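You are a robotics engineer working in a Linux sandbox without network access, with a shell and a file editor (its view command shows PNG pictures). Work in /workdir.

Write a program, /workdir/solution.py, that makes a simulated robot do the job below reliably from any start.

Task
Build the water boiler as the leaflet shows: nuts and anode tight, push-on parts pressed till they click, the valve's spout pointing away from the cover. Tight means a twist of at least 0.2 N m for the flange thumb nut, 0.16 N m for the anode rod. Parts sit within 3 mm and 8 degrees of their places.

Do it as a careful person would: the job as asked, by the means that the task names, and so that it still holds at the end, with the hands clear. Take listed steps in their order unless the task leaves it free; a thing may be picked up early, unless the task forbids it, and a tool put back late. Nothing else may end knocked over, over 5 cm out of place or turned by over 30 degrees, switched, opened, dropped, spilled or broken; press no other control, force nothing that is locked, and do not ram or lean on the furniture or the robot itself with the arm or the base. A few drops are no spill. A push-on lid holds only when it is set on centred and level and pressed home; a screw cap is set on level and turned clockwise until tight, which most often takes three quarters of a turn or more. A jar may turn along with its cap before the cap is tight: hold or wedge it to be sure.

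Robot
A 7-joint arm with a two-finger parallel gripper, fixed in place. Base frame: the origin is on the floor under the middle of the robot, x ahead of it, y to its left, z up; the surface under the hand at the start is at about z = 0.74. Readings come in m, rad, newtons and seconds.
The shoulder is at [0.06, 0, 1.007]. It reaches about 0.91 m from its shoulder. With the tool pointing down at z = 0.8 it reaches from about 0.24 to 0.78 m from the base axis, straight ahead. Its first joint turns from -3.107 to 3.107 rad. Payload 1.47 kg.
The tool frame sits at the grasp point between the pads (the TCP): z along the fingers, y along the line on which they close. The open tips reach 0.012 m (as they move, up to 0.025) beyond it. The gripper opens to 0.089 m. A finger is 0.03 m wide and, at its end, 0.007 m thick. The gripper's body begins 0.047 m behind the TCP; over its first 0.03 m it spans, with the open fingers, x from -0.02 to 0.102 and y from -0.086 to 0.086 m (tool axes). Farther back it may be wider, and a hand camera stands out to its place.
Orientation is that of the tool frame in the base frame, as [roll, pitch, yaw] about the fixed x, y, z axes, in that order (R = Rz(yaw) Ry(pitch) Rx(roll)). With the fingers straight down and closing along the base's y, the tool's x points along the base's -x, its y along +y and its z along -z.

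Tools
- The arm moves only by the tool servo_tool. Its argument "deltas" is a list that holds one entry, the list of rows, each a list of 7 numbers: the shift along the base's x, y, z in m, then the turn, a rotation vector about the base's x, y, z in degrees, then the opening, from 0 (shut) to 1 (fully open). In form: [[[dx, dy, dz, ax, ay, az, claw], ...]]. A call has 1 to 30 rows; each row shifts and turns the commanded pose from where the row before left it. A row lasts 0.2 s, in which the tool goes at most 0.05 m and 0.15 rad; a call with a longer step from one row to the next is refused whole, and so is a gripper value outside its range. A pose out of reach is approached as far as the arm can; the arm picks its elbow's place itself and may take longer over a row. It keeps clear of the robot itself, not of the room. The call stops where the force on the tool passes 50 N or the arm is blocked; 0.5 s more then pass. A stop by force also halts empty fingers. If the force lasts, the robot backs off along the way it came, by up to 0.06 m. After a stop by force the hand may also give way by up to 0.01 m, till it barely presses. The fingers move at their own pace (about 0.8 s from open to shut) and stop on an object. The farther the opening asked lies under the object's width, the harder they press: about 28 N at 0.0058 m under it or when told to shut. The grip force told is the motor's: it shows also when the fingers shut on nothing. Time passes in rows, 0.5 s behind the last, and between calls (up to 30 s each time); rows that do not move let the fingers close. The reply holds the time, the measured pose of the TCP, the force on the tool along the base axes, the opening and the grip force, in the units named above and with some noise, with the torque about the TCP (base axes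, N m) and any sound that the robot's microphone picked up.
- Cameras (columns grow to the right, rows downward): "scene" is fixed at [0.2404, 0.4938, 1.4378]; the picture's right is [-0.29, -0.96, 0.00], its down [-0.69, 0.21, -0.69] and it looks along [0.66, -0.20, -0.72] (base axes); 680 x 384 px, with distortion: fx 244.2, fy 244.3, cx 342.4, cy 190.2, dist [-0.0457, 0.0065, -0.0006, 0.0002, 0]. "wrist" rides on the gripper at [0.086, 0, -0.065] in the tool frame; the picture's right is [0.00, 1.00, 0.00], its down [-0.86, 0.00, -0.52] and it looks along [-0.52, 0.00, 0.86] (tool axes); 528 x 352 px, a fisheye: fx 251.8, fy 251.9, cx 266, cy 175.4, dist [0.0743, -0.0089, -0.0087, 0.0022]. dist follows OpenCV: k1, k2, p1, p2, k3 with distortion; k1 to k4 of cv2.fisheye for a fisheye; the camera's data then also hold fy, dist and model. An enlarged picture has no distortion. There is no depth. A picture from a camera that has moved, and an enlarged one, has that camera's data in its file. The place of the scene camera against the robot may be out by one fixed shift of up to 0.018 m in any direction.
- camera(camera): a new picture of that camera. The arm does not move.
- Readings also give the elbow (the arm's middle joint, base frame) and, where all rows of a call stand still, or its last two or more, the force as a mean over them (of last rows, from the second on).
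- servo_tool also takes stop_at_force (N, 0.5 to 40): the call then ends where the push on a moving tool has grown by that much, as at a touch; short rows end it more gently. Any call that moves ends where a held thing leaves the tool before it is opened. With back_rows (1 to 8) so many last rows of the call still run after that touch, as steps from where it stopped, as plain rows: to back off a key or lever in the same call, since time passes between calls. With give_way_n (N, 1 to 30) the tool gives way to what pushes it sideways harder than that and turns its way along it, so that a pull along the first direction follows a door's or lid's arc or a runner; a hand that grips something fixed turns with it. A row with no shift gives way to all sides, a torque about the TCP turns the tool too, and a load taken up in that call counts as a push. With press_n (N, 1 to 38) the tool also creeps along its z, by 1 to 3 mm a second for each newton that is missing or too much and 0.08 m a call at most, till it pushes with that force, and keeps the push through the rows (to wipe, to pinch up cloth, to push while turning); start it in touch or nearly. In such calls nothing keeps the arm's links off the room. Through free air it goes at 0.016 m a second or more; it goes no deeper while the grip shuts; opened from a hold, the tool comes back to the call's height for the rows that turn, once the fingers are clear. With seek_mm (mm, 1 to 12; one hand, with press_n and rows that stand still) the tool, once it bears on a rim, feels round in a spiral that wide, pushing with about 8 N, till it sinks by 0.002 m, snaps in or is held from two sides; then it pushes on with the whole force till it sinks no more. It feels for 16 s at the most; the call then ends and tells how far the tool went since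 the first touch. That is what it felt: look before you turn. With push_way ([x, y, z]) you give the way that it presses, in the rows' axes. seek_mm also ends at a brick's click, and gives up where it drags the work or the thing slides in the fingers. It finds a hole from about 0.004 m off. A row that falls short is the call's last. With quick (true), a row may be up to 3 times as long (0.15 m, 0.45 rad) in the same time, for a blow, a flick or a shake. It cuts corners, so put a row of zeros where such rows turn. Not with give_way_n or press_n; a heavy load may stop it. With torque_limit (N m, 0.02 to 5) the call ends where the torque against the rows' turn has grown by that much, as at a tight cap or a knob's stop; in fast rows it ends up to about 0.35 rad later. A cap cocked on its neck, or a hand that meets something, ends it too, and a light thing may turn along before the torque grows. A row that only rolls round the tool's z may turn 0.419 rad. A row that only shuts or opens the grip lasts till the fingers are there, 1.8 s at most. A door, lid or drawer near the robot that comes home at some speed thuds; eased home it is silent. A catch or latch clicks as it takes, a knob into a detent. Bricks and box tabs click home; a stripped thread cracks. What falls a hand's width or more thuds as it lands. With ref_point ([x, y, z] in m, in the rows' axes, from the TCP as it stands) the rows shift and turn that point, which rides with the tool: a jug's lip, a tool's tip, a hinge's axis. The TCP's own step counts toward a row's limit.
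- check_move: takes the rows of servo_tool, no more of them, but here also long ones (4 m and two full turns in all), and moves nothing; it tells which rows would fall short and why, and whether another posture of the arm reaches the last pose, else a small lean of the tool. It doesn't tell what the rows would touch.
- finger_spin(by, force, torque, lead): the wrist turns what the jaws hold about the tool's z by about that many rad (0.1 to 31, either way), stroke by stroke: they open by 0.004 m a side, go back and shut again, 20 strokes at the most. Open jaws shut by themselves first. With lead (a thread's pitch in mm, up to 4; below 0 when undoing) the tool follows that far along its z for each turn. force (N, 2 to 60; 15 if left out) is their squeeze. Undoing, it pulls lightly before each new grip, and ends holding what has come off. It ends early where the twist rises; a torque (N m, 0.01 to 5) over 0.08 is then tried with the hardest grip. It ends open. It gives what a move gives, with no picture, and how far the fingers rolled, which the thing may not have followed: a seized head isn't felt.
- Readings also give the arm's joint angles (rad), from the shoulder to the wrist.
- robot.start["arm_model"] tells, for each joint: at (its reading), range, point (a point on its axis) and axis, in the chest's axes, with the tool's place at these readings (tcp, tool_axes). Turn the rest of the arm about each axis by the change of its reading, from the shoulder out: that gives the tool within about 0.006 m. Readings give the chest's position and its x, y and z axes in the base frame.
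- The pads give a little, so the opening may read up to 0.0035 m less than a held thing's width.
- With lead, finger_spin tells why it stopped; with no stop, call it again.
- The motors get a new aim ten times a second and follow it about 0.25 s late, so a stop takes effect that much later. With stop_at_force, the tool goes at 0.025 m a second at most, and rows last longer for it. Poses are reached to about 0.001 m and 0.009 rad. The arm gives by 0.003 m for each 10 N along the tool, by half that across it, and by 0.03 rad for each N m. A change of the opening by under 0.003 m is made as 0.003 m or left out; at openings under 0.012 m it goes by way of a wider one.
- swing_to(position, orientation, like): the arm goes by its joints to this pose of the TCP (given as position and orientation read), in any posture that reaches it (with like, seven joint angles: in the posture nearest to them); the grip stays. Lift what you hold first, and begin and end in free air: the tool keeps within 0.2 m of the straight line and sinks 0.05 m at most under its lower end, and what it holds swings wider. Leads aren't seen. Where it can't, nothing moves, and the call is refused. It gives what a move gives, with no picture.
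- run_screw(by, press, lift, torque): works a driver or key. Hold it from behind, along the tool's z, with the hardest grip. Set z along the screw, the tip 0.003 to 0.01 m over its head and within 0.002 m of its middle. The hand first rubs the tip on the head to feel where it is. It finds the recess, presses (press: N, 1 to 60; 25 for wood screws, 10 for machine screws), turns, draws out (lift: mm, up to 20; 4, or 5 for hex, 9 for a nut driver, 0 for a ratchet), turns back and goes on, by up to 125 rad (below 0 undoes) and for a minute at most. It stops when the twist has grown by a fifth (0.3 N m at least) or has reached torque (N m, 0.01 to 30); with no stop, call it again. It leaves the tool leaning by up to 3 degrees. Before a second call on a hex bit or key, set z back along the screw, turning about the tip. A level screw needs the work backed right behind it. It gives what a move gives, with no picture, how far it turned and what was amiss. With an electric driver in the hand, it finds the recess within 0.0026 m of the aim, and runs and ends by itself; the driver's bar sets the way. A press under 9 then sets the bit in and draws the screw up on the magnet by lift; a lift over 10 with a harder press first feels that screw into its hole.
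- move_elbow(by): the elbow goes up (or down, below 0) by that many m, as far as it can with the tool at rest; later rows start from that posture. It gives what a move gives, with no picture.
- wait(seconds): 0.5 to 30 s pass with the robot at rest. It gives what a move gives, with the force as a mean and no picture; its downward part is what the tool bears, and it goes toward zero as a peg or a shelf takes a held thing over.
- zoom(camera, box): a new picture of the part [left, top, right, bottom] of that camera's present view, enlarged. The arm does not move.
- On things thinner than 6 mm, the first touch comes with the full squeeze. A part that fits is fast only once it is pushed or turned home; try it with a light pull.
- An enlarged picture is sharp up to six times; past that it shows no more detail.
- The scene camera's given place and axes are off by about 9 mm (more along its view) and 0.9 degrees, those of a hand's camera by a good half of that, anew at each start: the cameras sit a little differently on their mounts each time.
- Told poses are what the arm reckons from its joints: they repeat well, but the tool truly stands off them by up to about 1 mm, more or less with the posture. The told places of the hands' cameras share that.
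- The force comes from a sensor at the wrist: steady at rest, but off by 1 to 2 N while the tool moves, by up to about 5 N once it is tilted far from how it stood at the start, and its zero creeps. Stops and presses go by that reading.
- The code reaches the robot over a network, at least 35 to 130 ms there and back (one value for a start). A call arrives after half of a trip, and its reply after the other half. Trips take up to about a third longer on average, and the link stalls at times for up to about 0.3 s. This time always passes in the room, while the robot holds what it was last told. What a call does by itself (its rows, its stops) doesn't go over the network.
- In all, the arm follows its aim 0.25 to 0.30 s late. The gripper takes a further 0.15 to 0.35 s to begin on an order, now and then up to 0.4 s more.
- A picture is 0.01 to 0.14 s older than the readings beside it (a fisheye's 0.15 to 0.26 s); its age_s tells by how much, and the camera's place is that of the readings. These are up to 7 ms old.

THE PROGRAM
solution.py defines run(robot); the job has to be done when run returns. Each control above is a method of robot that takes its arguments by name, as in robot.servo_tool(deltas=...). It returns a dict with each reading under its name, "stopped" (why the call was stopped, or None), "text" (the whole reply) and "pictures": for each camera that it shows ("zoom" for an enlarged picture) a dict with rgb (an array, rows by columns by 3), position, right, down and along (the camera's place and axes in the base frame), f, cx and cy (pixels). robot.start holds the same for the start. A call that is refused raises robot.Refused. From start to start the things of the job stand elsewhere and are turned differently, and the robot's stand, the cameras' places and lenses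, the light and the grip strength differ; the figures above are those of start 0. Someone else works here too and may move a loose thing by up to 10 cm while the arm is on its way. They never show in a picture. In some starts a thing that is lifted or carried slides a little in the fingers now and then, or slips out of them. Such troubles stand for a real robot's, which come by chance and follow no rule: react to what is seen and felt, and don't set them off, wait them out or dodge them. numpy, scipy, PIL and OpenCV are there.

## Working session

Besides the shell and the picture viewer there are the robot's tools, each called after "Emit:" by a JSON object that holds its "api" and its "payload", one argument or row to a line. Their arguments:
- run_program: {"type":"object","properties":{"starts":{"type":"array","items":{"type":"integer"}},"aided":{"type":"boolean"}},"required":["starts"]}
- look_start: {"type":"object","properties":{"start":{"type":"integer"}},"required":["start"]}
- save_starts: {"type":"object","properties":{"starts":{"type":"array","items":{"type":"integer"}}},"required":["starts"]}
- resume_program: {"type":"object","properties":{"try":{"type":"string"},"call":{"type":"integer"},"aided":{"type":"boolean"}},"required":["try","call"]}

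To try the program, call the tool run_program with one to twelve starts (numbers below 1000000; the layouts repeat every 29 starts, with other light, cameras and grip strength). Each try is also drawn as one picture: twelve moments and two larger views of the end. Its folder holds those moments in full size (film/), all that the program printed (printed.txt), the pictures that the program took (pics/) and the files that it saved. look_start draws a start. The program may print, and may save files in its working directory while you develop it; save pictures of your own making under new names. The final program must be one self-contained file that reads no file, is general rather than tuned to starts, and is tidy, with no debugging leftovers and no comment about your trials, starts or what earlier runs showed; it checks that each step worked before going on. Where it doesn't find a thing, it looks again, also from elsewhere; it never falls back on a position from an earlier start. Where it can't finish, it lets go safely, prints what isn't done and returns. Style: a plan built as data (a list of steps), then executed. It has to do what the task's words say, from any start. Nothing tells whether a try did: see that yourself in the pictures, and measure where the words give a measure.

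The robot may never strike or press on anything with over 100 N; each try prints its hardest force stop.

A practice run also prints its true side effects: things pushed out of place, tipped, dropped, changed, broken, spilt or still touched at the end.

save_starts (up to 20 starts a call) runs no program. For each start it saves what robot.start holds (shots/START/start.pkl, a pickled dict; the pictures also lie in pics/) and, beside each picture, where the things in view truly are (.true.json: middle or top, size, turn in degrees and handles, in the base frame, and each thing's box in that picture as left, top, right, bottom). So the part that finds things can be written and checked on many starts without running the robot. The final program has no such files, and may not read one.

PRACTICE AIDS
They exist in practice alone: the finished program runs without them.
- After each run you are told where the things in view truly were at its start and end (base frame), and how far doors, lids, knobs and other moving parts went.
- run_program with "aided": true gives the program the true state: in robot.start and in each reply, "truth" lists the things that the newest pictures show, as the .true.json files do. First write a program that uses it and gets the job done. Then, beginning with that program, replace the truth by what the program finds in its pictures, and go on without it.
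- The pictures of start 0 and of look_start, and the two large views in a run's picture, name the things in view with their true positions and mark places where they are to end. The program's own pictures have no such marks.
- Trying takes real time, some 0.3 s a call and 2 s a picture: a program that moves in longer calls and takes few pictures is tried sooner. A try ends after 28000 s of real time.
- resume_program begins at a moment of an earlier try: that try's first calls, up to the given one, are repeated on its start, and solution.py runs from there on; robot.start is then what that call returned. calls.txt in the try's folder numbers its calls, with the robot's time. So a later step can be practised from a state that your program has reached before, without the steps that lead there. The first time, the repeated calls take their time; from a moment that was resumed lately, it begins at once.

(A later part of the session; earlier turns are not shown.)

```bash
cd /workdir && python3 - <<'E'
p='src/40_arm.py'; s=open(p).read()
a=s.index("    def solve(self"); b=s.index("    def forearm")
s=s[:a]+'''    def solve(self, pose, near=None):
        """Joint angles that reach the pose with some room to their limits, or None."""
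        behind = apply(pose, WRIST) - self.shoulder
        if not 0.13 < norm(behind) < 0.73:
            return None
        if near is None:
            joints = np.array([heading(behind), 0.1, 0, 1.5, 0, 1.3, 0])
            joints[6] = heading(self.forward(joints)[0][:3, :3].T @ pose[:3, 0])
        else:
            joints = np.array(near, float)
        for _ in range(25):
            reached, points, axes = self.forward(joints)
            miss = np.r_[pose[:3, 3] - reached[:3, 3], 0.3 * turn_between(reached, pose)]
            if norm(miss) < 2e-4:
                break
            left, gains, right = np.linalg.svd(np.vstack([np.cross(axes, reached[:3, 3] - points).T, 0.3 * axes.T]))
            step, idle = right[:6].T @ (left.T @ miss * gains / (gains ** 2 + 1e-4)), right[6]
            step -= 0.6 * idle * (idle @ (self.TWIST * (joints + step))) / (idle @ (self.TWIST * idle) + 0.02)
            joints += step * min(1, 0.5 / np.abs(step).max())
        else:
            return None
        if near is None:
            joints[6] = wrap(joints[6])
        room = np.minimum(joints - self.limits[:, 0], self.limits[:, 1] - joints)
        return joints if room.min() > 0.05 and joints[3] > 0.58 and joints[5] > -1.2 and norm(points[3, :2] - MAST) > 0.11 else None

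'''+s[b:]
s=s.replace('''    """The arm's joints, kept with the elbow up in the upright plane through the wrist."""
''','''    """The arm's joints, kept with the elbow up and with little twist in the upper arm and forearm."""

    TWIST = np.array([0, 0, 1, 0, 0.25, 0, 0])
''')
s=s.replace("STILL = ","WRIST = np.array([0, 0, -0.247])\nSTILL = ")
open(p,'w').write(s)

p='src/70_plan.py'; s=open(p).read()
a=s.index("            low = kinematics.solve("); b=s.index("        return self.reaches[key]")
s=s[:a]+'''            low = kinematics.solve(tool)
            if low is not None and self.relief.room(kinematics.forearm(low), 16).min() > 0.01:
                rises = ((max(top - tool[2, 3], 0.06), 0), (0.06, 1.5))
                self.reaches[key] = (next((c for up, c in rises if kinematics.solve(shift(z=up) @ tool, low) is not None), np.inf)
                                     + 0.05 * low[6] ** 2 + kinematics.TWIST @ low ** 2
                                     + 2 * max(0.9 - low[3], low[3] - 2.7, abs(low[6]) - 2.6, -0.5 - low[5], 0))
'''+s[b:]
s=s.replace("infinite if it cannot get there straight down from height top","it is best reached straight down from height top")
s=s.replace('''                yield from ((side * axis, high - low, apply(pose, (low + high) / 2 * UP) + radius * ring) for side in (-1, 1))
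''','''                for skew in (0, 10, -10, 20, -20) if kind == "lamp" and not low else (0,):
                    way = apply(turn(z=skew * DEG), axis)
                    width = np.ptp(apply(pose, shape.skin) @ way) if skew else high - low
                    yield from ((side * way, width, apply(pose, (low + high) / 2 * UP) + radius * ring) for side in (-1, 1))
''')
s=s.replace("for lean in np.arange(-60, 61, 10) * DEG:","for lean in np.r_[-60:61:10, -15:16:10] * DEG:")
s=s.replace('''                    endwise = abs(closing @ self.thing.pose[:3, 2])
                    yield lean ** 2 + 2.5 * abs(slant) + 6 * closing[2] ** 2 + endwise, tool, width, bearing''','''                    endwise = abs(closing @ self.thing.pose[:3, 2])
                    yield lean ** 2 + 2.5 * abs(slant) + 6 * closing[2] ** 2 + endwise * (31 - 30 * endwise), tool, width, bearing''')
open(p,'w').write(s)

p='src/75_pilot.py'; s=open(p).read()
a=s.index("        poses = [shift(z=height"); b=s.index("    def travel")
s=s[:a]+'''        poses = [shift(z=height - pose[2, 3]) @ pose for pose, height in zip(poses, heights)]
        wrists = np.array([apply(pose, WRIST) - self.scene.shoulder for pose in poses])
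        excess = np.maximum(norm(wrists[:, :2]) - 0.076 - np.sqrt(np.maximum(0.646 ** 2 - wrists[:, 2] ** 2, 0)), 0)
        poses = [shift(*-over * level(heading(wrist))) @ pose for pose, wrist, over in zip(poses, wrists, excess)]
        return poses, heights.mean() + 0.3 * abs(bulge) + 5 * excess.max()

'''+s[b:]
open(p,'w').write(s)

p='src/80_build.py'; s=open(p).read()
a=s.index("        for spot in spots:\n            yield [standing"); b=s.index("    def restage")
s=s[:a]+'''        judge = GraspPlanner(self.arm, self.scene.relief(thing), thing, None, None)
        head = thing.shape.solids[HANDLES.get(thing.kind, [0])[-1]]
        from_head = inverse(shift(*apply(lying, head.high * UP) + 0.012 * UP) @ hand_down(np.pi, 55 * DEG)) @ lying
        for spot in spots:
            poses = [standing_at(*spot, yaw=yaw) @ lying for yaw in spins]
            costs = np.array([judge.cost_at(pose, from_head, 0.05, TABLE_Z + 0.18) for pose in poses])
            if np.isfinite(costs.min()):
                yield [poses[k] for k in np.argsort(costs) if costs[k] < costs.min() + 0.7]

'''+s[b:]
open(p,'w').write(s)
p='ex/plan.py'; s=open(p).read()
s=s.replace("float(cur[0].split(':')[1])>3 ","float(cur[0].split(':')[1])>4 ")
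open(p,'w').write(s)
E
timeout 570 python3 ex/plan.py
```

```text
0 thermostat[0/0e:2.5 > 50/-40:3.8]3s lamp[40/-48:5.1]0s valve[-30/60r:4.3 > 0/0:0.6]2s | total 44
7 bush[cover 0/0:0.8 > cover 0/0:0.8 > cover 0/0:0.8 > cover 0/0:0.8 > FAIL]10s nut[thermostat 0/0e:2.1 > red collar 10/10:2.9 > thermostat 0/0:0.7 > thermostat 0/0:0.7 > FAIL]8s anode[thermostat 0/0:0.7 > thermostat 0/0:0.7 > thermostat 0/0:0.7 > thermostat 0/0:0.7 > FAIL]1s lamp[50/-38:5.0]0s valve[60/-32:5.1 > 0/0:0.6]2s | total 51
10 thermostat[5/5r:2.8 > 40/-48:4.2]3s lamp[40/-49:6.3]0s valve[FAIL]1s | total 39
21 nut[10/10:4.1]4s anode[50/-34:5.9]0s thermostat[10/10r:2.0 > 40/-50:4.1]2s lamp[knob 0/0:0.7 > knob 0/0:0.6 > knob 0/0:0.6 > knob 0/0:0.6 > FAIL]3s valve[-40/53r:5.0 > 0/0:0.7]2s | total 46
1 bush[40/40:8.2 > 0/0:1.1]10s nut[20/20:4.5]4s anode[-5/-5e:3.2 > 60/-23:3.7]3s thermostat[40/-50r:9.2]0s lamp[knob 0/0:0.6 > blue collar 0/0:1.2 > blue collar 0/0:1.2 > blue collar 0/0:1.2 > FAIL]8s valve[-40/51r:4.9 > 0/0:0.7]2s | total 50
4 nut[-5/-5:6.4]1s anode[0/0:0.7 > 50/-25:3.7]1s thermostat[5/5r:1.2 > 40/-49:4.5]1s lamp[40/-49:7.2]0s valve[50/-42r:4.5 > 0/0:0.7]2s | total 37
13 gasket[0/0:5.9]1s anode[50/-34:4.4]0s thermostat[0/0r:2.5 > 40/-49:3.5]3s lamp[blue collar 0/0:1.2 > blue collar 0/0:1.2 > blue collar 0/0:1.2 > blue collar 0/0:1.2 > FAIL]10s valve[50/-40r:4.9 > 0/0:0.7]2s | total 48
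8 nut[-5/-5:1.7]5s lamp[red collar 0/0:1.2 > red collar 0/0:1.2 > red collar 0/0:1.2 > red collar 0/0:1.2 > FAIL]10s valve[50/-40r:4.6 > 0/0:0.7]2s | total 50
18 anode[blue collar 0/0:1.7 > thermostat 0/0r:0.9 > valve 50/-42r:5.6 > thermostat 0/0:0.8 > FAIL]5s lamp[pipe cap 0/0:0.7 > pipe cap 0/0:0.6 > pipe cap 0/0:0.6 > pipe cap 0/0:0.6 > FAIL]3s | total 42
19 anode[0/0:0.7 > 40/-44:4.6]1s thermostat[0/0e:2.1 > 40/-50:4.4]3s lamp[50/-40:6.3]0s valve[-30/61r:5.1 > 0/0:0.7]2s | total 41
23 gasket[15/15:4.8]1s bush[40/40:5.3 > 0/0:1.1]7s anode[0/0:0.8 > 60/-23:3.5]1s thermostat[0/0e:1.8 > 60/-28:3.6]2s lamp[knob 0/0:0.6 > knob 0/0:0.6 > knob 0/0:0.6 > knob 0/0:0.6 > FAIL]3s blue collar[20/20:5.5]2s valve[FAIL]1s | total 42
22 bush[-40/-40:7.4 > 0/0:1.1]9s nut[-20/-20:3.2]5s anode[5/5r:3.1 > 40/-44r:4.3]3s thermostat[5/5e:2.4 > 40/-50:3.9]3s lamp[40/-50:6.3]0s valve[-30/60r:4.5 > 0/0:0.6]2s | total 51
25 bush[30/30:4.0 > 0/0:1.1]8s anode[40/-43r:8.1]0s thermostat[50/-42r:4.6]0s lamp[red collar 0/0:1.4 > red collar 0/0:1.2 > red collar 0/0:1.2 > red collar 0/0:1.2 > FAIL]11s valve[60/-30:4.3 > 0/0:0.7]2s | total 53
27 gasket[10/10:5.9]1s anode[-15/-15e:4.6 > 60/-23:3.9]1s thermostat[0/0e:2.6 > 50/-40:3.9]3s lamp[red collar 0/0:1.2 > red collar 0/0:1.2 > red collar 0/0:1.2 > red collar 0/0:1.2 > FAIL]9s valve[-30/60r:4.4 > 0/0:0.6]2s | total 46
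28 anode[-10/-10:2.4 > 60/-23:3.7]2s thermostat[0/0r:1.1 > 50/-39:3.7]1s lamp[red collar 0/0:2.1 > red collar 0/0:1.2 > red collar 0/0:1.2 > red collar 0/0:1.2 > FAIL]10s valve[50/-42r:5.1 > 0/0:0.7]2s | total 49
24 gasket[-30/-30:4.6 > 0/0:3.2]8s bush[-20/-20:7.0]3s anode[-10/-10e:3.7 > 40/-43:4.4]3s lamp[valve -40/50r:4.4 > red collar 0/0:1.2 > red collar 0/0:1.2 > red collar 0/0:1.2 > FAIL]94s knob[valve 0/0:0.6 > valve 0/0:0.6 > valve 0/0:0.6 > valve 0/0:0.6 > FAIL]106s | total 241
```

```bash
cd /workdir && wc -l src/*.py ex/*.py && cat mk.sh dev.py
```

```text
   102 src/00_head.py
   195 src/10_solids.py
    98 src/20_parts.py
    23 src/25_colours.py
   226 src/30_fit.py
   159 src/40_arm.py
   175 src/60_find.py
   170 src/65_scene.py
   156 src/70_plan.py
   159 src/75_pilot.py
   237 src/80_build.py
    73 ex/base.py
     9 ex/cal.py
    19 ex/col.py
    11 ex/colplot.py
    12 ex/crops.py
    20 ex/det.py
    24 ex/devrun.py
    12 ex/dims3.py
     7 ex/dims_el.py
    33 ex/dims_parts.py
    28 ex/dims_tank.py
    18 ex/e1.py
    20 ex/e2.py
    14 ex/e3.py
    15 ex/hand.py
    29 ex/plan.py
    21 ex/s1.py
    14 ex/scn.py
    11 ex/show.py
    12 ex/tables.py
    26 ex/why.py
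    56 ex/x1.py
     9 ex/x2.py
    19 ex/x3.py
    11 ex/x4.py
    15 ex/x5.py
    39 ex/xlib.py
  2277 total
#!/bin/bash
cd /workdir; cat src/*.py ex/devrun.py "$@" > solution.py && python3 -m py_compile solution.py
import os
os.environ['OPENBLAS_NUM_THREADS']='1'; os.environ['OMP_NUM_THREADS']='1'
import sys,glob,json,pickle,os,time
_src=''.join(open(f).read() for f in sorted(glob.glob('/workdir/src/*.py')))
open('/workdir/_all.py','w').write(_src)
sys.path.insert(0,'/workdir')
from _all import *
from mont import mont
np.set_printoptions(precision=4,suppress=True,linewidth=170)
def raw(f):
    d=json.load(open(f.replace('.png','.json'))); d['rgb']=cv2.imread(f)[...,::-1].copy(); return d
def zooms(run): return sorted(glob.glob(f'/workdir/runs/{run}*/pics/*_zoom.png'),key=lambda f:int(os.path.basename(f).split('_')[0]))
TOLD=None
def told_of(run):
    d=json.load(open(glob.glob(f'/workdir/runs/{run}*/pics/000_wrist.json')[0])); return d
NOM=pose_of((.0871,.0001,-.0648),Rotation.from_matrix(np.array([[0,1,0],[-.856,0,-.517],[-.517,0,.856]]).T).as_matrix())
def load(f,mount=NOM,w=.0887): return Picture(raw(f),NOM,mount,w)
def draw(p,items,scale=1,others=()):
    im=cv2.resize(p.rgb[...,::-1].astype('u1'),None,fx=scale,fy=scale,interpolation=cv2.INTER_CUBIC)
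    for sh,po in items:
        o=Outline(p,sh,po,1,others,count=3000)
        for u,b in zip(o.pixels,o.border): cv2.circle(im,tuple(int(v) for v in ((u+.5)*scale-.5)*16),8,(0,255,0) if b else (255,0,255),-1,cv2.LINE_AA,4)
    return im
def fit_dims(make,dims,fixed,obs,poses,posefree,mount,fitmount,spreads=(5,4,3,2,1.5,1.2,1,1),sig=1.5,told=NOM):
    """obs: list of (picture, pose index); posefree: 6 plays in mm/deg (base axes)"""
    names=[k for k in dims if k not in fixed]; dims=dict(dims); d0=dict(dims); poses=list(poses); nd=len(names); n=nd+6*len(poses)+6
    play=np.r_[[sig]*nd,np.tile(np.array(posefree)*np.repeat([MM,DEG],3),len(poses)),np.repeat([10*MM,1*DEG],3)*fitmount]
    for spread in spreads:
        sh=make(**dims); alt=[make(**{**dims,k:dims[k]+1e-4}) for k in names]; H=np.eye(n); g=np.zeros(n); g[:nd]=[(d0[k]-dims[k])/sig for k in names]; ss=[]
        for p,i in obs:
            p.remount(mount); o=Outline(p,sh,poses[i],int(2*spread+2),count=1500)
            if len(o.points)<5: continue
            gap=max(3*p.pixel_size(apply(poses[i],sh.middle)),sh.reach/60); E=sh.edges(poses[i],p.eye,gap); J=np.zeros((len(o.points),n))
            for j,a in enumerate(alt):
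                E2=a.edges(poses[i],p.eye,gap)
                if E2.shape==E.shape: J[:,j]=((E2[o.index,:3]-E[o.index,:3])*o.slope).sum(1)/1e-4
            J[:,nd+6*i:nd+6*i+6]=o.motion(pose_of(poses[i][:3,3])); J[:,-6:]=-o.motion(p.camera); J*=play
            off,st=o.nearest(spread); w=o.weight*st/(1+(off/spread)**2)**2; H+=J.T@(J*w[:,None]); g+=J.T@(off*w); ss.append(np.sqrt((w*off**2).sum()/w.sum()))
        s=np.linalg.solve(H,g)*play
        for j,k in enumerate(names): dims[k]+=s[j]
        for i in range(len(poses)): poses[i]=moved(poses[i],pose_of(poses[i][:3,3]),s[nd+6*i:nd+6*i+6])
        mount=mount@shift(*s[-6:-3])@turn(*s[-3:])
    for p,i in obs: p.remount(mount)
    print({k:round(float(v),2) for k,v in dims.items()},'rms',np.round(ss,2))
    return dims,poses,mount
def survey_data(s):
    D=pickle.load(open(f'/workdir/data/{s}.pkl','rb'))
    for k in('tiles','cal'):
        for d in D[k]: d['rgb']=cv2.imdecode(d['rgb'],1)
    return D

def lying(foot,axis,x=None):
    z=unit(axis); x=unit(np.cross(UP,z)) if x is None else unit(x-z*(z@x)); return pose_of(foot,np.c_[x,np.cross(z,x),z])
NAMES={'boiler tank':'tank','flange gasket':'gasket','heating element':'element','insulating bush':'bush','flange thumb nut':'nut','anode cap':'anode cap','terminal cover':'cover','thermostat knob':'knob','red pipe collar':'red collar','blue pipe collar':'blue collar','pipe end cap':'pipe cap','rod thermostat':'thermostat','anode rod':'anode','safety valve':'valve'}
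def colour_samples(P,things,out,n=60):
    rng=np.random.default_rng(0)
    for p in P:
        vis=[(k,po) for k,po in things if p.holds(p.project(apply(po,SHAPES[k].skin))).any()]
        for k,po in vis:
            u=p.project(apply(po,SHAPES[k].skin)); lo,hi=np.clip(u.min(0)-14,3,524),np.clip(u.max(0)+14,3,524); px=rng.uniform(lo,hi,(400,2)); labs=[]
            for d in((0,0),(1.7,0),(-1.7,0),(0,1.7),(0,-1.7)):
                rays=p.rays(px+d); far=np.full(len(px),9.); lab=np.full(len(px),'table',object)
                for k2,p2 in vis+[('hand',p.tool)]:
                    sh=SHAPES.get(k2) or hand_at(p.width).shape; t,wi=sh.cast(p2,p.eye,rays); m=t<far; far[m]=t[m]; lab[m]=np.array([k2+'/'+x.colour for x in sh.solids],object)[wi[m]]
                labs.append(lab)
            ok=np.all([l==labs[0] for l in labs],0); v=sample(p.tones,px[None])[0]
            for l in set(labs[0][ok]):
                if l.startswith(k+'/') or (l=='table' and k not in('element','stand','leaflet','anode')): out.setdefault(l,[]).append(v[ok&(labs[0]==l)][:n])
def fit_tone(v):
    w=np.ones(len(v))
    for _ in range(15):
        m=np.average(v,0,w); d=v-m; C=(d*w[:,None]).T@d/len(v); m2=(d@np.linalg.inv(C)*d).sum(1); w=(6+3)/(6+m2)
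    L=np.linalg.cholesky(C+np.diag([.1,.015,.012])**2)
    return tuple(round(float(x),2) for x in np.r_[m,L[np.tril_indices(3)]])
def tiles(s):
    M,T=pickle.load(open('/workdir/data/cal.pkl','rb'))[s]; D=survey_data(s); P=[Picture(d,D['told'],M,.0887) for d in D['tiles']]; t=table_tint(P)
    for p in P: p.tint=t
    return D,P,T
def rgbmosaic(P,z=.74,cell=.002):
    X,Y=np.meshgrid(np.arange(1.2,-.3,-cell),np.arange(1.1,-.8,-cell),indexing='ij'); G=np.stack([X,Y,0*X+z],-1); im=np.zeros((*X.shape,3),'u1'); best=np.full(X.shape,1e9)
    for p in P:
        u=p.project(G); d=norm(u-[264,240]); m=p.holds(u)&(d<best); im[m]=sample(p.rgb,u)[m][:,::-1]; best[m]=d[m]
    return im,lambda q:np.int32(np.stack([(1.1-q[...,1])/cell,(1.2-q[...,0])/cell],-1))
ALL=[0,7,10,21,1,4,8,13,18,19,22,23,24,25,27,28]
```

```bash
cd /workdir && cat src/00_head.py src/10_solids.py src/20_parts.py
```

```text
"""Builds the water boiler of the leaflet with a 7-joint arm, a gripper and its wrist camera.

Things are found by their colours, measured by fitting their shapes to the edges in the
pictures, and measured again in the fingers before they are put in their places.
Poses are 4 x 4 matrices in metres; the sizes of shapes are written in millimetres.
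"""
import copy
import functools
import itertools
from dataclasses import dataclass

import cv2
import numpy as np
from scipy import ndimage
from scipy.optimize import least_squares
from scipy.spatial.transform import Rotation

MM = 0.001
DEG = np.pi / 180
UP = np.array([0.0, 0.0, 1.0])
TABLE_Z = 0.74


class Trouble(Exception):
    """A step did not go as planned."""


# ---------------------------------------------------------------- poses

def unit(v):
    v = np.asarray(v, float)
    return v / (np.linalg.norm(v, axis=-1, keepdims=True) + 1e-12)


def norm(v):
    return np.linalg.norm(v, axis=-1)


def wrap(angle):
    return (angle + np.pi) % (2 * np.pi) - np.pi


def heading(v):
    return np.arctan2(v[1], v[0])


def level(angle):
    """The level unit vector with this heading."""
    return np.array([np.cos(angle), np.sin(angle), 0.0])


def pose_of(position=(0, 0, 0), rotation=None):
    pose = np.eye(4)
    pose[:3, 3] = position
    if rotation is not None:
        pose[:3, :3] = rotation
    return pose


def shift(x=0.0, y=0.0, z=0.0):
    return pose_of((x, y, z))


def turn(x=0.0, y=0.0, z=0.0):
    return pose_of(rotation=cv2.Rodrigues(np.array([x, y, z], float))[0])


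def turn_about(point, rotation_vector):
    return shift(*point) @ turn(*rotation_vector) @ shift(*-np.asarray(point))


def inverse(pose):
    return pose_of(-pose[:3, :3].T @ pose[:3, 3], pose[:3, :3].T)


def apply(pose, points):
    return np.asarray(points) @ pose[:3, :3].T + pose[:3, 3]


def turn_between(start, end):
    """The rotation vector, in the base frame, that turns one pose into the other."""
    return Rotation.from_matrix(end[:3, :3] @ start[:3, :3].T).as_rotvec()


def angle_between(a, b):
    return np.arccos(np.clip(unit(a) @ unit(b), -1, 1))


def swing_onto(a, b):
    """The smallest rotation vector that takes direction a to direction b."""
    return unit(np.cross(a, b)) * angle_between(a, b)


def tilt(pose):
    """The angle of the pose's axis from upright."""
    return angle_between(pose[:3, 2], UP)


def standing_at(x, y, z=TABLE_Z, yaw=0.0):
    return shift(x, y, z) @ turn(z=yaw)


# ---------------------------------------------------------------- solids

class Lathe:
    """A turned solid: an outline of (radius, height) corners, anticlockwise, swept round z."""

    def __init__(self, colour, outline, place=None):
        self.colour = colour
        self.place = np.eye(4) if place is None else place
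        self.back = np.linalg.inv(self.place)
        self.corners = np.array(outline, float) * MM
        self.steps = np.roll(self.corners, -1, axis=0) - self.corners
        self.normals = unit(self.steps[:, ::-1] * [1, -1])
        self.radius = self.corners[:, 0].max()
        self.low, self.high = self.corners[:, 1].min(), self.corners[:, 1].max()

    def hit(self, eye, rays):
        """How far along each ray the solid is first met; inf where it is missed."""
        o, d = apply(self.back, eye), rays @ self.back[:3, :3].T
        first = np.full(len(d), np.inf)
        flat_dd, flat_od, flat_oo = d[:, 0] ** 2 + d[:, 1] ** 2, d[:, :2] @ o[:2], o[:2] @ o[:2]
        near = flat_od ** 2 >= flat_dd * (flat_oo - self.radius ** 2)
        flat_dd, flat_od, rise = flat_dd[near], flat_od[near], d[near, 2]
        best = first[near]
        with np.errstate(all="ignore"):
            for (r, z), (dr, dz) in zip(self.corners, self.steps):
                if abs(dz) < 1e-9:
                    t = (z - o[2]) / rise
                    along = (np.sqrt(flat_oo + 2 * t * flat_od + t * t * flat_dd) - r) / dr
                elif r > 0 or r + dr > 0:
                    r0, r1 = r + dr / dz * (o[2] - z), dr / dz * rise
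                    a, b = flat_dd - r1 * r1, flat_od - r0 * r1
                    root = np.sqrt(b * b - a * (flat_oo - r0 * r0))
                    t = (-b - np.sign(dz) * root) / a
                    along = (o[2] + t * rise - z) / dz
                else:
                    continue
                best = np.where((t > 0) & (along >= 0) & (along <= 1) & (t < best), t, best)
        first[near] = best
        return first

    def edges(self, eye, gap):
        """Points on the rims and outlines seen from eye, with their tangents and outward normals."""
        o = apply(self.back, eye)
        found = []
        outward = unit(self.normals + np.roll(self.normals, 1, axis=0))
        for (r, z), (dr, dz), (nr, nz), (out_r, out_z) in zip(self.corners, self.steps, self.normals, outward):
            if r > 0:
                a = np.linspace(0, 2 * np.pi, max(10, int(2 * np.pi * r / gap)), endpoint=False)
                c, s, one = np.cos(a), np.sin(a), np.ones_like(a)
                found.append(np.c_[r * c, r * s, z * one, -s, c, 0 * one, out_r * c, out_r * s, out_z * one])
            if nr > 0.9 and abs(dz) > 2 * gap:
                cosine = (nr * r + nz * (z - o[2])) / (nr * np.hypot(o[0], o[1]) + 1e-12)
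                if abs(cosine) < 0.95:
                    t = np.linspace(0, 1, int(abs(dz) / gap) + 2)[1:-1, None]
                    for side in (-1, 1):
                        out = level(heading(o) + side * np.arccos(cosine))
                        rest = np.r_[unit(dr * out + dz * UP), nr * out + nz * UP]
                        found.append(np.c_[(r + t * dr) * out + (z + t * dz) * UP, np.tile(rest, (len(t), 1))])
        return placed_edges(self.place, np.vstack(found))

    def distance(self, points):
        """Distance of points from the solid's enclosing cylinder, below zero inside."""
        p = apply(self.back, points)
        return outside(np.hypot(p[..., 0], p[..., 1]) - self.radius, np.maximum(self.low - p[..., 2], p[..., 2] - self.high))

    def skin(self, gap):
        rings = []
        for (r, z), (dr, dz) in zip(self.corners, self.steps):
            for t in np.arange(0, 1, gap / np.hypot(dr, dz)):
                a = np.linspace(0, 2 * np.pi, 4 * (int(np.pi * (r + t * dr) / 2 / gap) + 1), endpoint=False)
                rings.append(np.c_[(r + t * dr) * np.cos(a), (r + t * dr) * np.sin(a), np.full(len(a), z + t * dz)])
        return apply(self.place, np.vstack(rings))


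class Block:
    """A box between two corners whose upright edges may be rounded."""

    def __init__(self, colour, low, high, rounding=0.0, place=None):
        self.colour = colour
        low, high = np.array(low, float) * MM, np.array(high, float) * MM
        self.place = (np.eye(4) if place is None else place) @ shift(*(low + high) / 2)
        self.back = inverse(self.place)
        self.half, self.rounding = np.abs(high - low) / 2, rounding * MM
        arc = np.linspace(0, np.pi / 2, 5) if rounding else [0.0]
        self.corners = np.array([np.sign(level((k + 0.5) * np.pi / 2))[:2] * (self.half[:2] - self.rounding)
                                 + self.rounding * level(a + k * np.pi / 2)[:2] for k in range(4) for a in arc])
        self.steps = np.roll(self.corners, -1, axis=0) - self.corners
        self.normals = np.c_[unit(self.steps[:, ::-1] * [1, -1]), np.zeros(len(self.steps))]
        self.faces = np.vstack([self.normals, UP, -UP])
        self.offsets = np.r_[(self.normals[:, :2] * self.corners).sum(1), self.half[2], self.half[2]]

    def hit(self, eye, rays):
        o, d = apply(self.back, eye), rays @ self.back[:3, :3].T
        rate = d @ self.faces.T + 1e-15
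        t = (self.offsets - self.faces @ o) / rate
        enter, leave = np.where(rate < 0, t, -np.inf).max(1), np.where(rate > 0, t, np.inf).min(1)
        return np.where((enter < leave) & (enter > 0), enter, np.inf)

    def edges(self, eye, gap):
        found = []

        def line(start, step, out):
            t = np.linspace(0, 1, max(1, int(norm(step) / gap)) + 2)[1:-1, None]
            found.append(np.c_[start + t * step, np.tile(np.r_[unit(step), unit(out)], (len(t), 1))])

        for k, (corner, step) in enumerate(zip(self.corners, self.steps)):
            for side in (-1, 1):
                line(np.r_[corner, side * self.half[2]], np.r_[step, 0], self.normals[k] + side * UP)
            if not self.rounding:
                line(np.r_[corner, -self.half[2]], 2 * self.half[2] * UP, self.normals[k] + self.normals[k - 1])
        return placed_edges(self.place, np.vstack(found))

    def distance(self, points):
        p = np.abs(apply(self.back, points)) - self.half
        return outside(outside(p[..., 0] + self.rounding, p[..., 1] + self.rounding) - self.rounding, p[..., 2])

    def skin(self, gap):
        axes = [np.linspace(-h, h, int(np.ceil(2 * h / gap)) + 1) for h in self.half]
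        grid = np.stack(np.meshgrid(*axes), -1).reshape(-1, 3)
        return apply(self.place, grid[(np.abs(grid) > self.half - 1e-9).any(1)])


def outside(a, b):
    """Signed distance from the corner region where both a and b are below zero."""
    return np.hypot(np.maximum(a, 0), np.maximum(b, 0)) + np.minimum(np.maximum(a, b), 0)


def placed_edges(pose, edges):
    return np.c_[apply(pose, edges[:, :3]), edges[:, 3:6] @ pose[:3, :3].T, edges[:, 6:] @ pose[:3, :3].T]


def rod(colour, radius, low, high, place=None, bevel=(0, 0)):
    """A cylinder, bevelled at its foot and top by the two sizes of bevel."""
    foot = [(radius - bevel[0], low), (radius, low + bevel[0])] if bevel[0] else [(radius, low)]
    top = [(radius, high - bevel[1]), (radius - bevel[1], high)] if bevel[1] else [(radius, high)]
    return Lathe(colour, [(0, low), *foot, *top, (0, high)], place)


def tube(colour, bore, radius, low, high, place=None):
    return Lathe(colour, [(bore, low), (radius, low), (radius, high), (bore, high)], place)


def hole(radius, height, place=None, colour="hole"):
    """The mouth of a hole in a top face."""
    return Lathe(colour, [(0, height - 0.1), (radius, height + 0.05), (0, height + 0.05)], place)


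def at(x, y, z=0.0):
    return shift(x * MM, y * MM, z * MM)


class Shape:
    """Solids that make up one rigid thing."""

    def __init__(self, *solids):
        self.solids = solids
        self.skins = [s.skin(max(3 * MM, 0.1 * np.ptp(s.skin(0.05), axis=0).max())) for s in solids]
        self.skin = np.vstack(self.skins)
        self.middle = (self.skin.min(0) + self.skin.max(0)) / 2
        self.reach = norm(self.skin - self.middle).max()

    def cast(self, pose, eye, rays):
        """For rays from eye: how far the first solid is, and its index (-1 where none is met)."""
        eye, rays = apply(inverse(pose), eye), rays @ pose[:3, :3]
        far, which = np.full(len(rays), np.inf), np.full(len(rays), -1)
        near = norm(np.cross(rays, self.middle - eye)) < self.reach * 1.02
        if near.any():
            hits = np.array([s.hit(eye, rays[near]) for s in self.solids])
            far[near] = hits.min(0)
            which[near] = np.where(np.isfinite(hits.min(0)), hits.argmin(0), -1)
        return far, which

    def from_above(self, pose, places):
        """The height of the top over each (x, y), and the index of the solid there; 0 and -1 beside the shape."""
        eye = apply(pose, self.middle) + 30 * UP
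        rays = unit(np.c_[places, np.full(len(places), pose[2, 3])] - eye)
        far, which = self.cast(pose, eye, rays)
        return np.where(which < 0, 0, eye[2] + np.minimum(far, 99) * rays[:, 2]), which

    def joined(self, other, pose):
        """This shape with another one fixed to it."""
        added = [copy.copy(solid) for solid in other.solids]
        for solid in added:
            solid.place, solid.back = pose @ solid.place, solid.back @ inverse(pose)
        return Shape(*self.solids, *added)

    def edges(self, pose, eye, gap):
        eye = apply(inverse(pose), eye)
        return placed_edges(pose, np.vstack([s.edges(eye, gap) for s in self.solids]))

    def distance(self, pose, points):
        points = apply(inverse(pose), points)
        return np.min([s.distance(points) for s in self.solids], axis=0)


# ---------------------------------------------------------------- the hand

def tip_depth(width):
    """How far the finger tips reach beyond the TCP; they swing on an arc as they close."""
    return np.sqrt(0.055 ** 2 - (width / 2 - 0.009) ** 2) - 0.0299


def hand_solids(width):
    """The fingers, knuckles, body, camera and wrist in the tool frame, at an opening."""
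    half, tip = width / MM / 2, tip_depth(width) / MM
    solids = []
    for s in (-1, 1):
        solids += [Block("finger", (-16.2, s * (half - 0.2), tip - 43), (16.2, s * (half + 7.2), tip + 0.2)),
                   Block("finger", (-10, s * half, tip - 43), (10, s * (half + 14), tip - 9)),
                   Block("link", (-15, s * (half + 1), tip - 75), (15, s * (half + 21), tip - 39)),
                   Block("link", (-10, s * (half + 10), -85), (10, s * (half + 35), tip - 50)),
                   Block("link", (-9, s * 50, -90), (9, s * (half * 0.65 + 58), tip - 62))]
    return solids + [Block("body", (-20, -52, -100), (32, 52, -47)), Block("body", (-38, -52, -190), (38, 52, -100)),
                     Block("body", (-58, -19, -122), (-30, 19, -82)), Block("unseen", (38, -8, -130), (80, 8, -90)),
                     Block("unseen", (72, -17, -102), (112, 17, -62)), rod("unseen", 43, -300, -190)]


class Hand:
    """The hand at an opening: what its camera sees of it, and points on its tips, fingers and the rest."""

    def __init__(self, width):
        solids = hand_solids(width)
        self.shape = Shape(*[s for s in solids if s.colour != "unseen"])
        self.fingers = np.vstack([s.skin(4 * MM) for s in solids if s.colour == "finger"])
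        self.rest = np.vstack([s.skin(11 * MM) for s in solids if s.colour != "finger"])
        self.tips = np.array([(x, side * (width / 2 + y), tip_depth(width))
                              for x in np.linspace(-16, 16, 9) * MM for y in (0, 7 * MM) for side in (-1, 1)])


def hand_at(width, known=functools.lru_cache(maxsize=200)(Hand)):
    return known(round(2 * width / MM) * MM / 2)


# ---------------------------------------------------------------- the things on the table

FLANGE, ANODE_BOSS, LAMP_HOLDER, HOT_PIPE, COLD_PIPE = (-70, 0), (52, 20), (52, -60), (122, 50), (122, -50)
BOLT_SQUARE = [(-42, -42), (42, 42), (-42, 42), (42, -42)]
STUDS = [(FLANGE[0] + x, FLANGE[1] + y) for x, y in BOLT_SQUARE]

SHAPES = {
    "tank": Shape(
        Block("white", (-160, -90, 0), (160, 90, 100), 24.7), hole(20.7, 100, at(*FLANGE)),
        tube("steel", 30.9, 33.8, 100.15, 105, at(*FLANGE)),
        tube("steel", 8.4, 13.9, 100.15, 107, at(*ANODE_BOSS)), hole(8.3, 106.8, at(*ANODE_BOSS)),
        tube("black", 7, 9.9, 100.15, 110, at(*LAMP_HOLDER)), hole(6.9, 109.8, at(*LAMP_HOLDER), "black"),
        *[rod("copper", 9.9, 100.15, 134, at(*pipe), (0, 1.6)) for pipe in (HOT_PIPE, COLD_PIPE)],
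        *[rod("steel", 6.8, 100.15, 112.3, at(*stud)) for stud in STUDS],
        *[rod("steel", 3.95, 112.45, 144, at(*stud), (0, 1)) for stud in STUDS]),
    "gasket": Shape(tube("black", 21.5, 28.9, 0, 12)),
    "element": Shape(
        Block("steel", (-56, -56, 69.3), (56, 56, 72.3)), rod("copper", 17, 0, 69.1), rod("brass", 16.9, 72.45, 94.3),
        hole(3.7, 94.3), *[hole(4.8, 72.3, at(*bolt)) for bolt in BOLT_SQUARE]),
    "bush": Shape(tube("brown", 4.6, 8.95, 0, 12)),
    "nut": Shape(tube("brass", 4.2, 13.3, 0, 14), hole(4.1, 13.8)),
    "anode": Shape(rod("zinc", 7.5, 0, 76, None, (1.5, 0)), rod("brass", 14.6, 76.15, 89)),
    "thermostat": Shape(rod("copper", 3, 0, 85, None, (1, 0)), rod("grey", 18.5, 85.15, 105, None, (0, 1)),
                        rod("steel", 3.7, 105.15, 137, None, (0, 0.8))),
    "anode cap": Shape(rod("green", 19, 0, 26, None, (0, 1.8))),
    "cover": Shape(Block("grey", (-62.8, -62.8, 0), (62.8, 62.8, 64.5)), rod("grey", 24, 64.65, 78), hole(5.6, 78)),
    "lamp": Shape(rod("black", 5.5, 0, 10, None, (1, 0)), rod("orange", 8.8, 10.15, 25, None, (0, 3))),
    "knob": Shape(rod("black", 17, 0, 18, None, (0, 2))),
    "blue collar": Shape(tube("blue", 10.7, 18, 0, 11)),
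    "red collar": Shape(tube("red", 10.7, 18, 0, 11)),
    "pipe cap": Shape(rod("white", 15.1, 0, 26, None, (0, 3))),
    "valve": Shape(rod("brass", 15, 0, 42, None, (0, 1.5)), rod("black", 10.9, 42.15, 56, None, (0, 2)),
                   rod("brass", 4.4, 14, 30, at(0, 0, 31.5) @ turn(y=90 * DEG))),
    "rack": Shape(Block("wood", (-89, -27.5, 0), (89, 27.5, 90)),
                  hole(3.5, 90, at(-59.4, 0)), hole(8, 90, at(5.4, 0)), hole(6, 90, at(62.4, 0))),
    "stand": Shape(Block("wood", (-50, -50, 0), (50, 50, 75)), hole(20, 75)),
    "leaflet": Shape(Block("white", (0, -211, 0), (1.5, 211, 300), place=turn(y=25 * DEG)),
                     Block("table", (-14, -211, 0), (-0.5, 211, 0.1))),
}

# How a thing can lie: the angle of its axis from upright and its roll about that axis, in degrees.
UPRIGHT, UPSIDE_DOWN, ON_SIDE = (0, 0), (180, 0), (90, 0)
RESTS = {
    "element": [UPRIGHT, (60.5, 0), (150.6, 0), UPSIDE_DOWN],
    "anode": [(84.6, 0), UPSIDE_DOWN],
    "thermostat": [ON_SIDE, (79.7, 0)],
    "valve": [(90, 70), (90, -70), UPRIGHT, UPSIDE_DOWN],
    **dict.fromkeys(["anode cap", "cover", "lamp", "knob", "pipe cap"], [UPRIGHT, ON_SIDE, UPSIDE_DOWN]),
    **dict.fromkeys(["gasket", "bush", "nut", "blue collar", "red collar"], [UPRIGHT, ON_SIDE]),
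    **dict.fromkeys(["tank", "rack", "stand", "leaflet"], [UPRIGHT]),
}


def resting(kind, rest):
    """The pose of a thing that lies in this way on the plane z = 0, with its middle over the origin."""
    pose = turn(y=rest[0] * DEG) @ turn(z=rest[1] * DEG)
    middle = apply(pose, SHAPES[kind].middle * UP)
    return shift(-middle[0], -middle[1], -apply(pose, SHAPES[kind].skin)[:, 2].min()) @ pose
```

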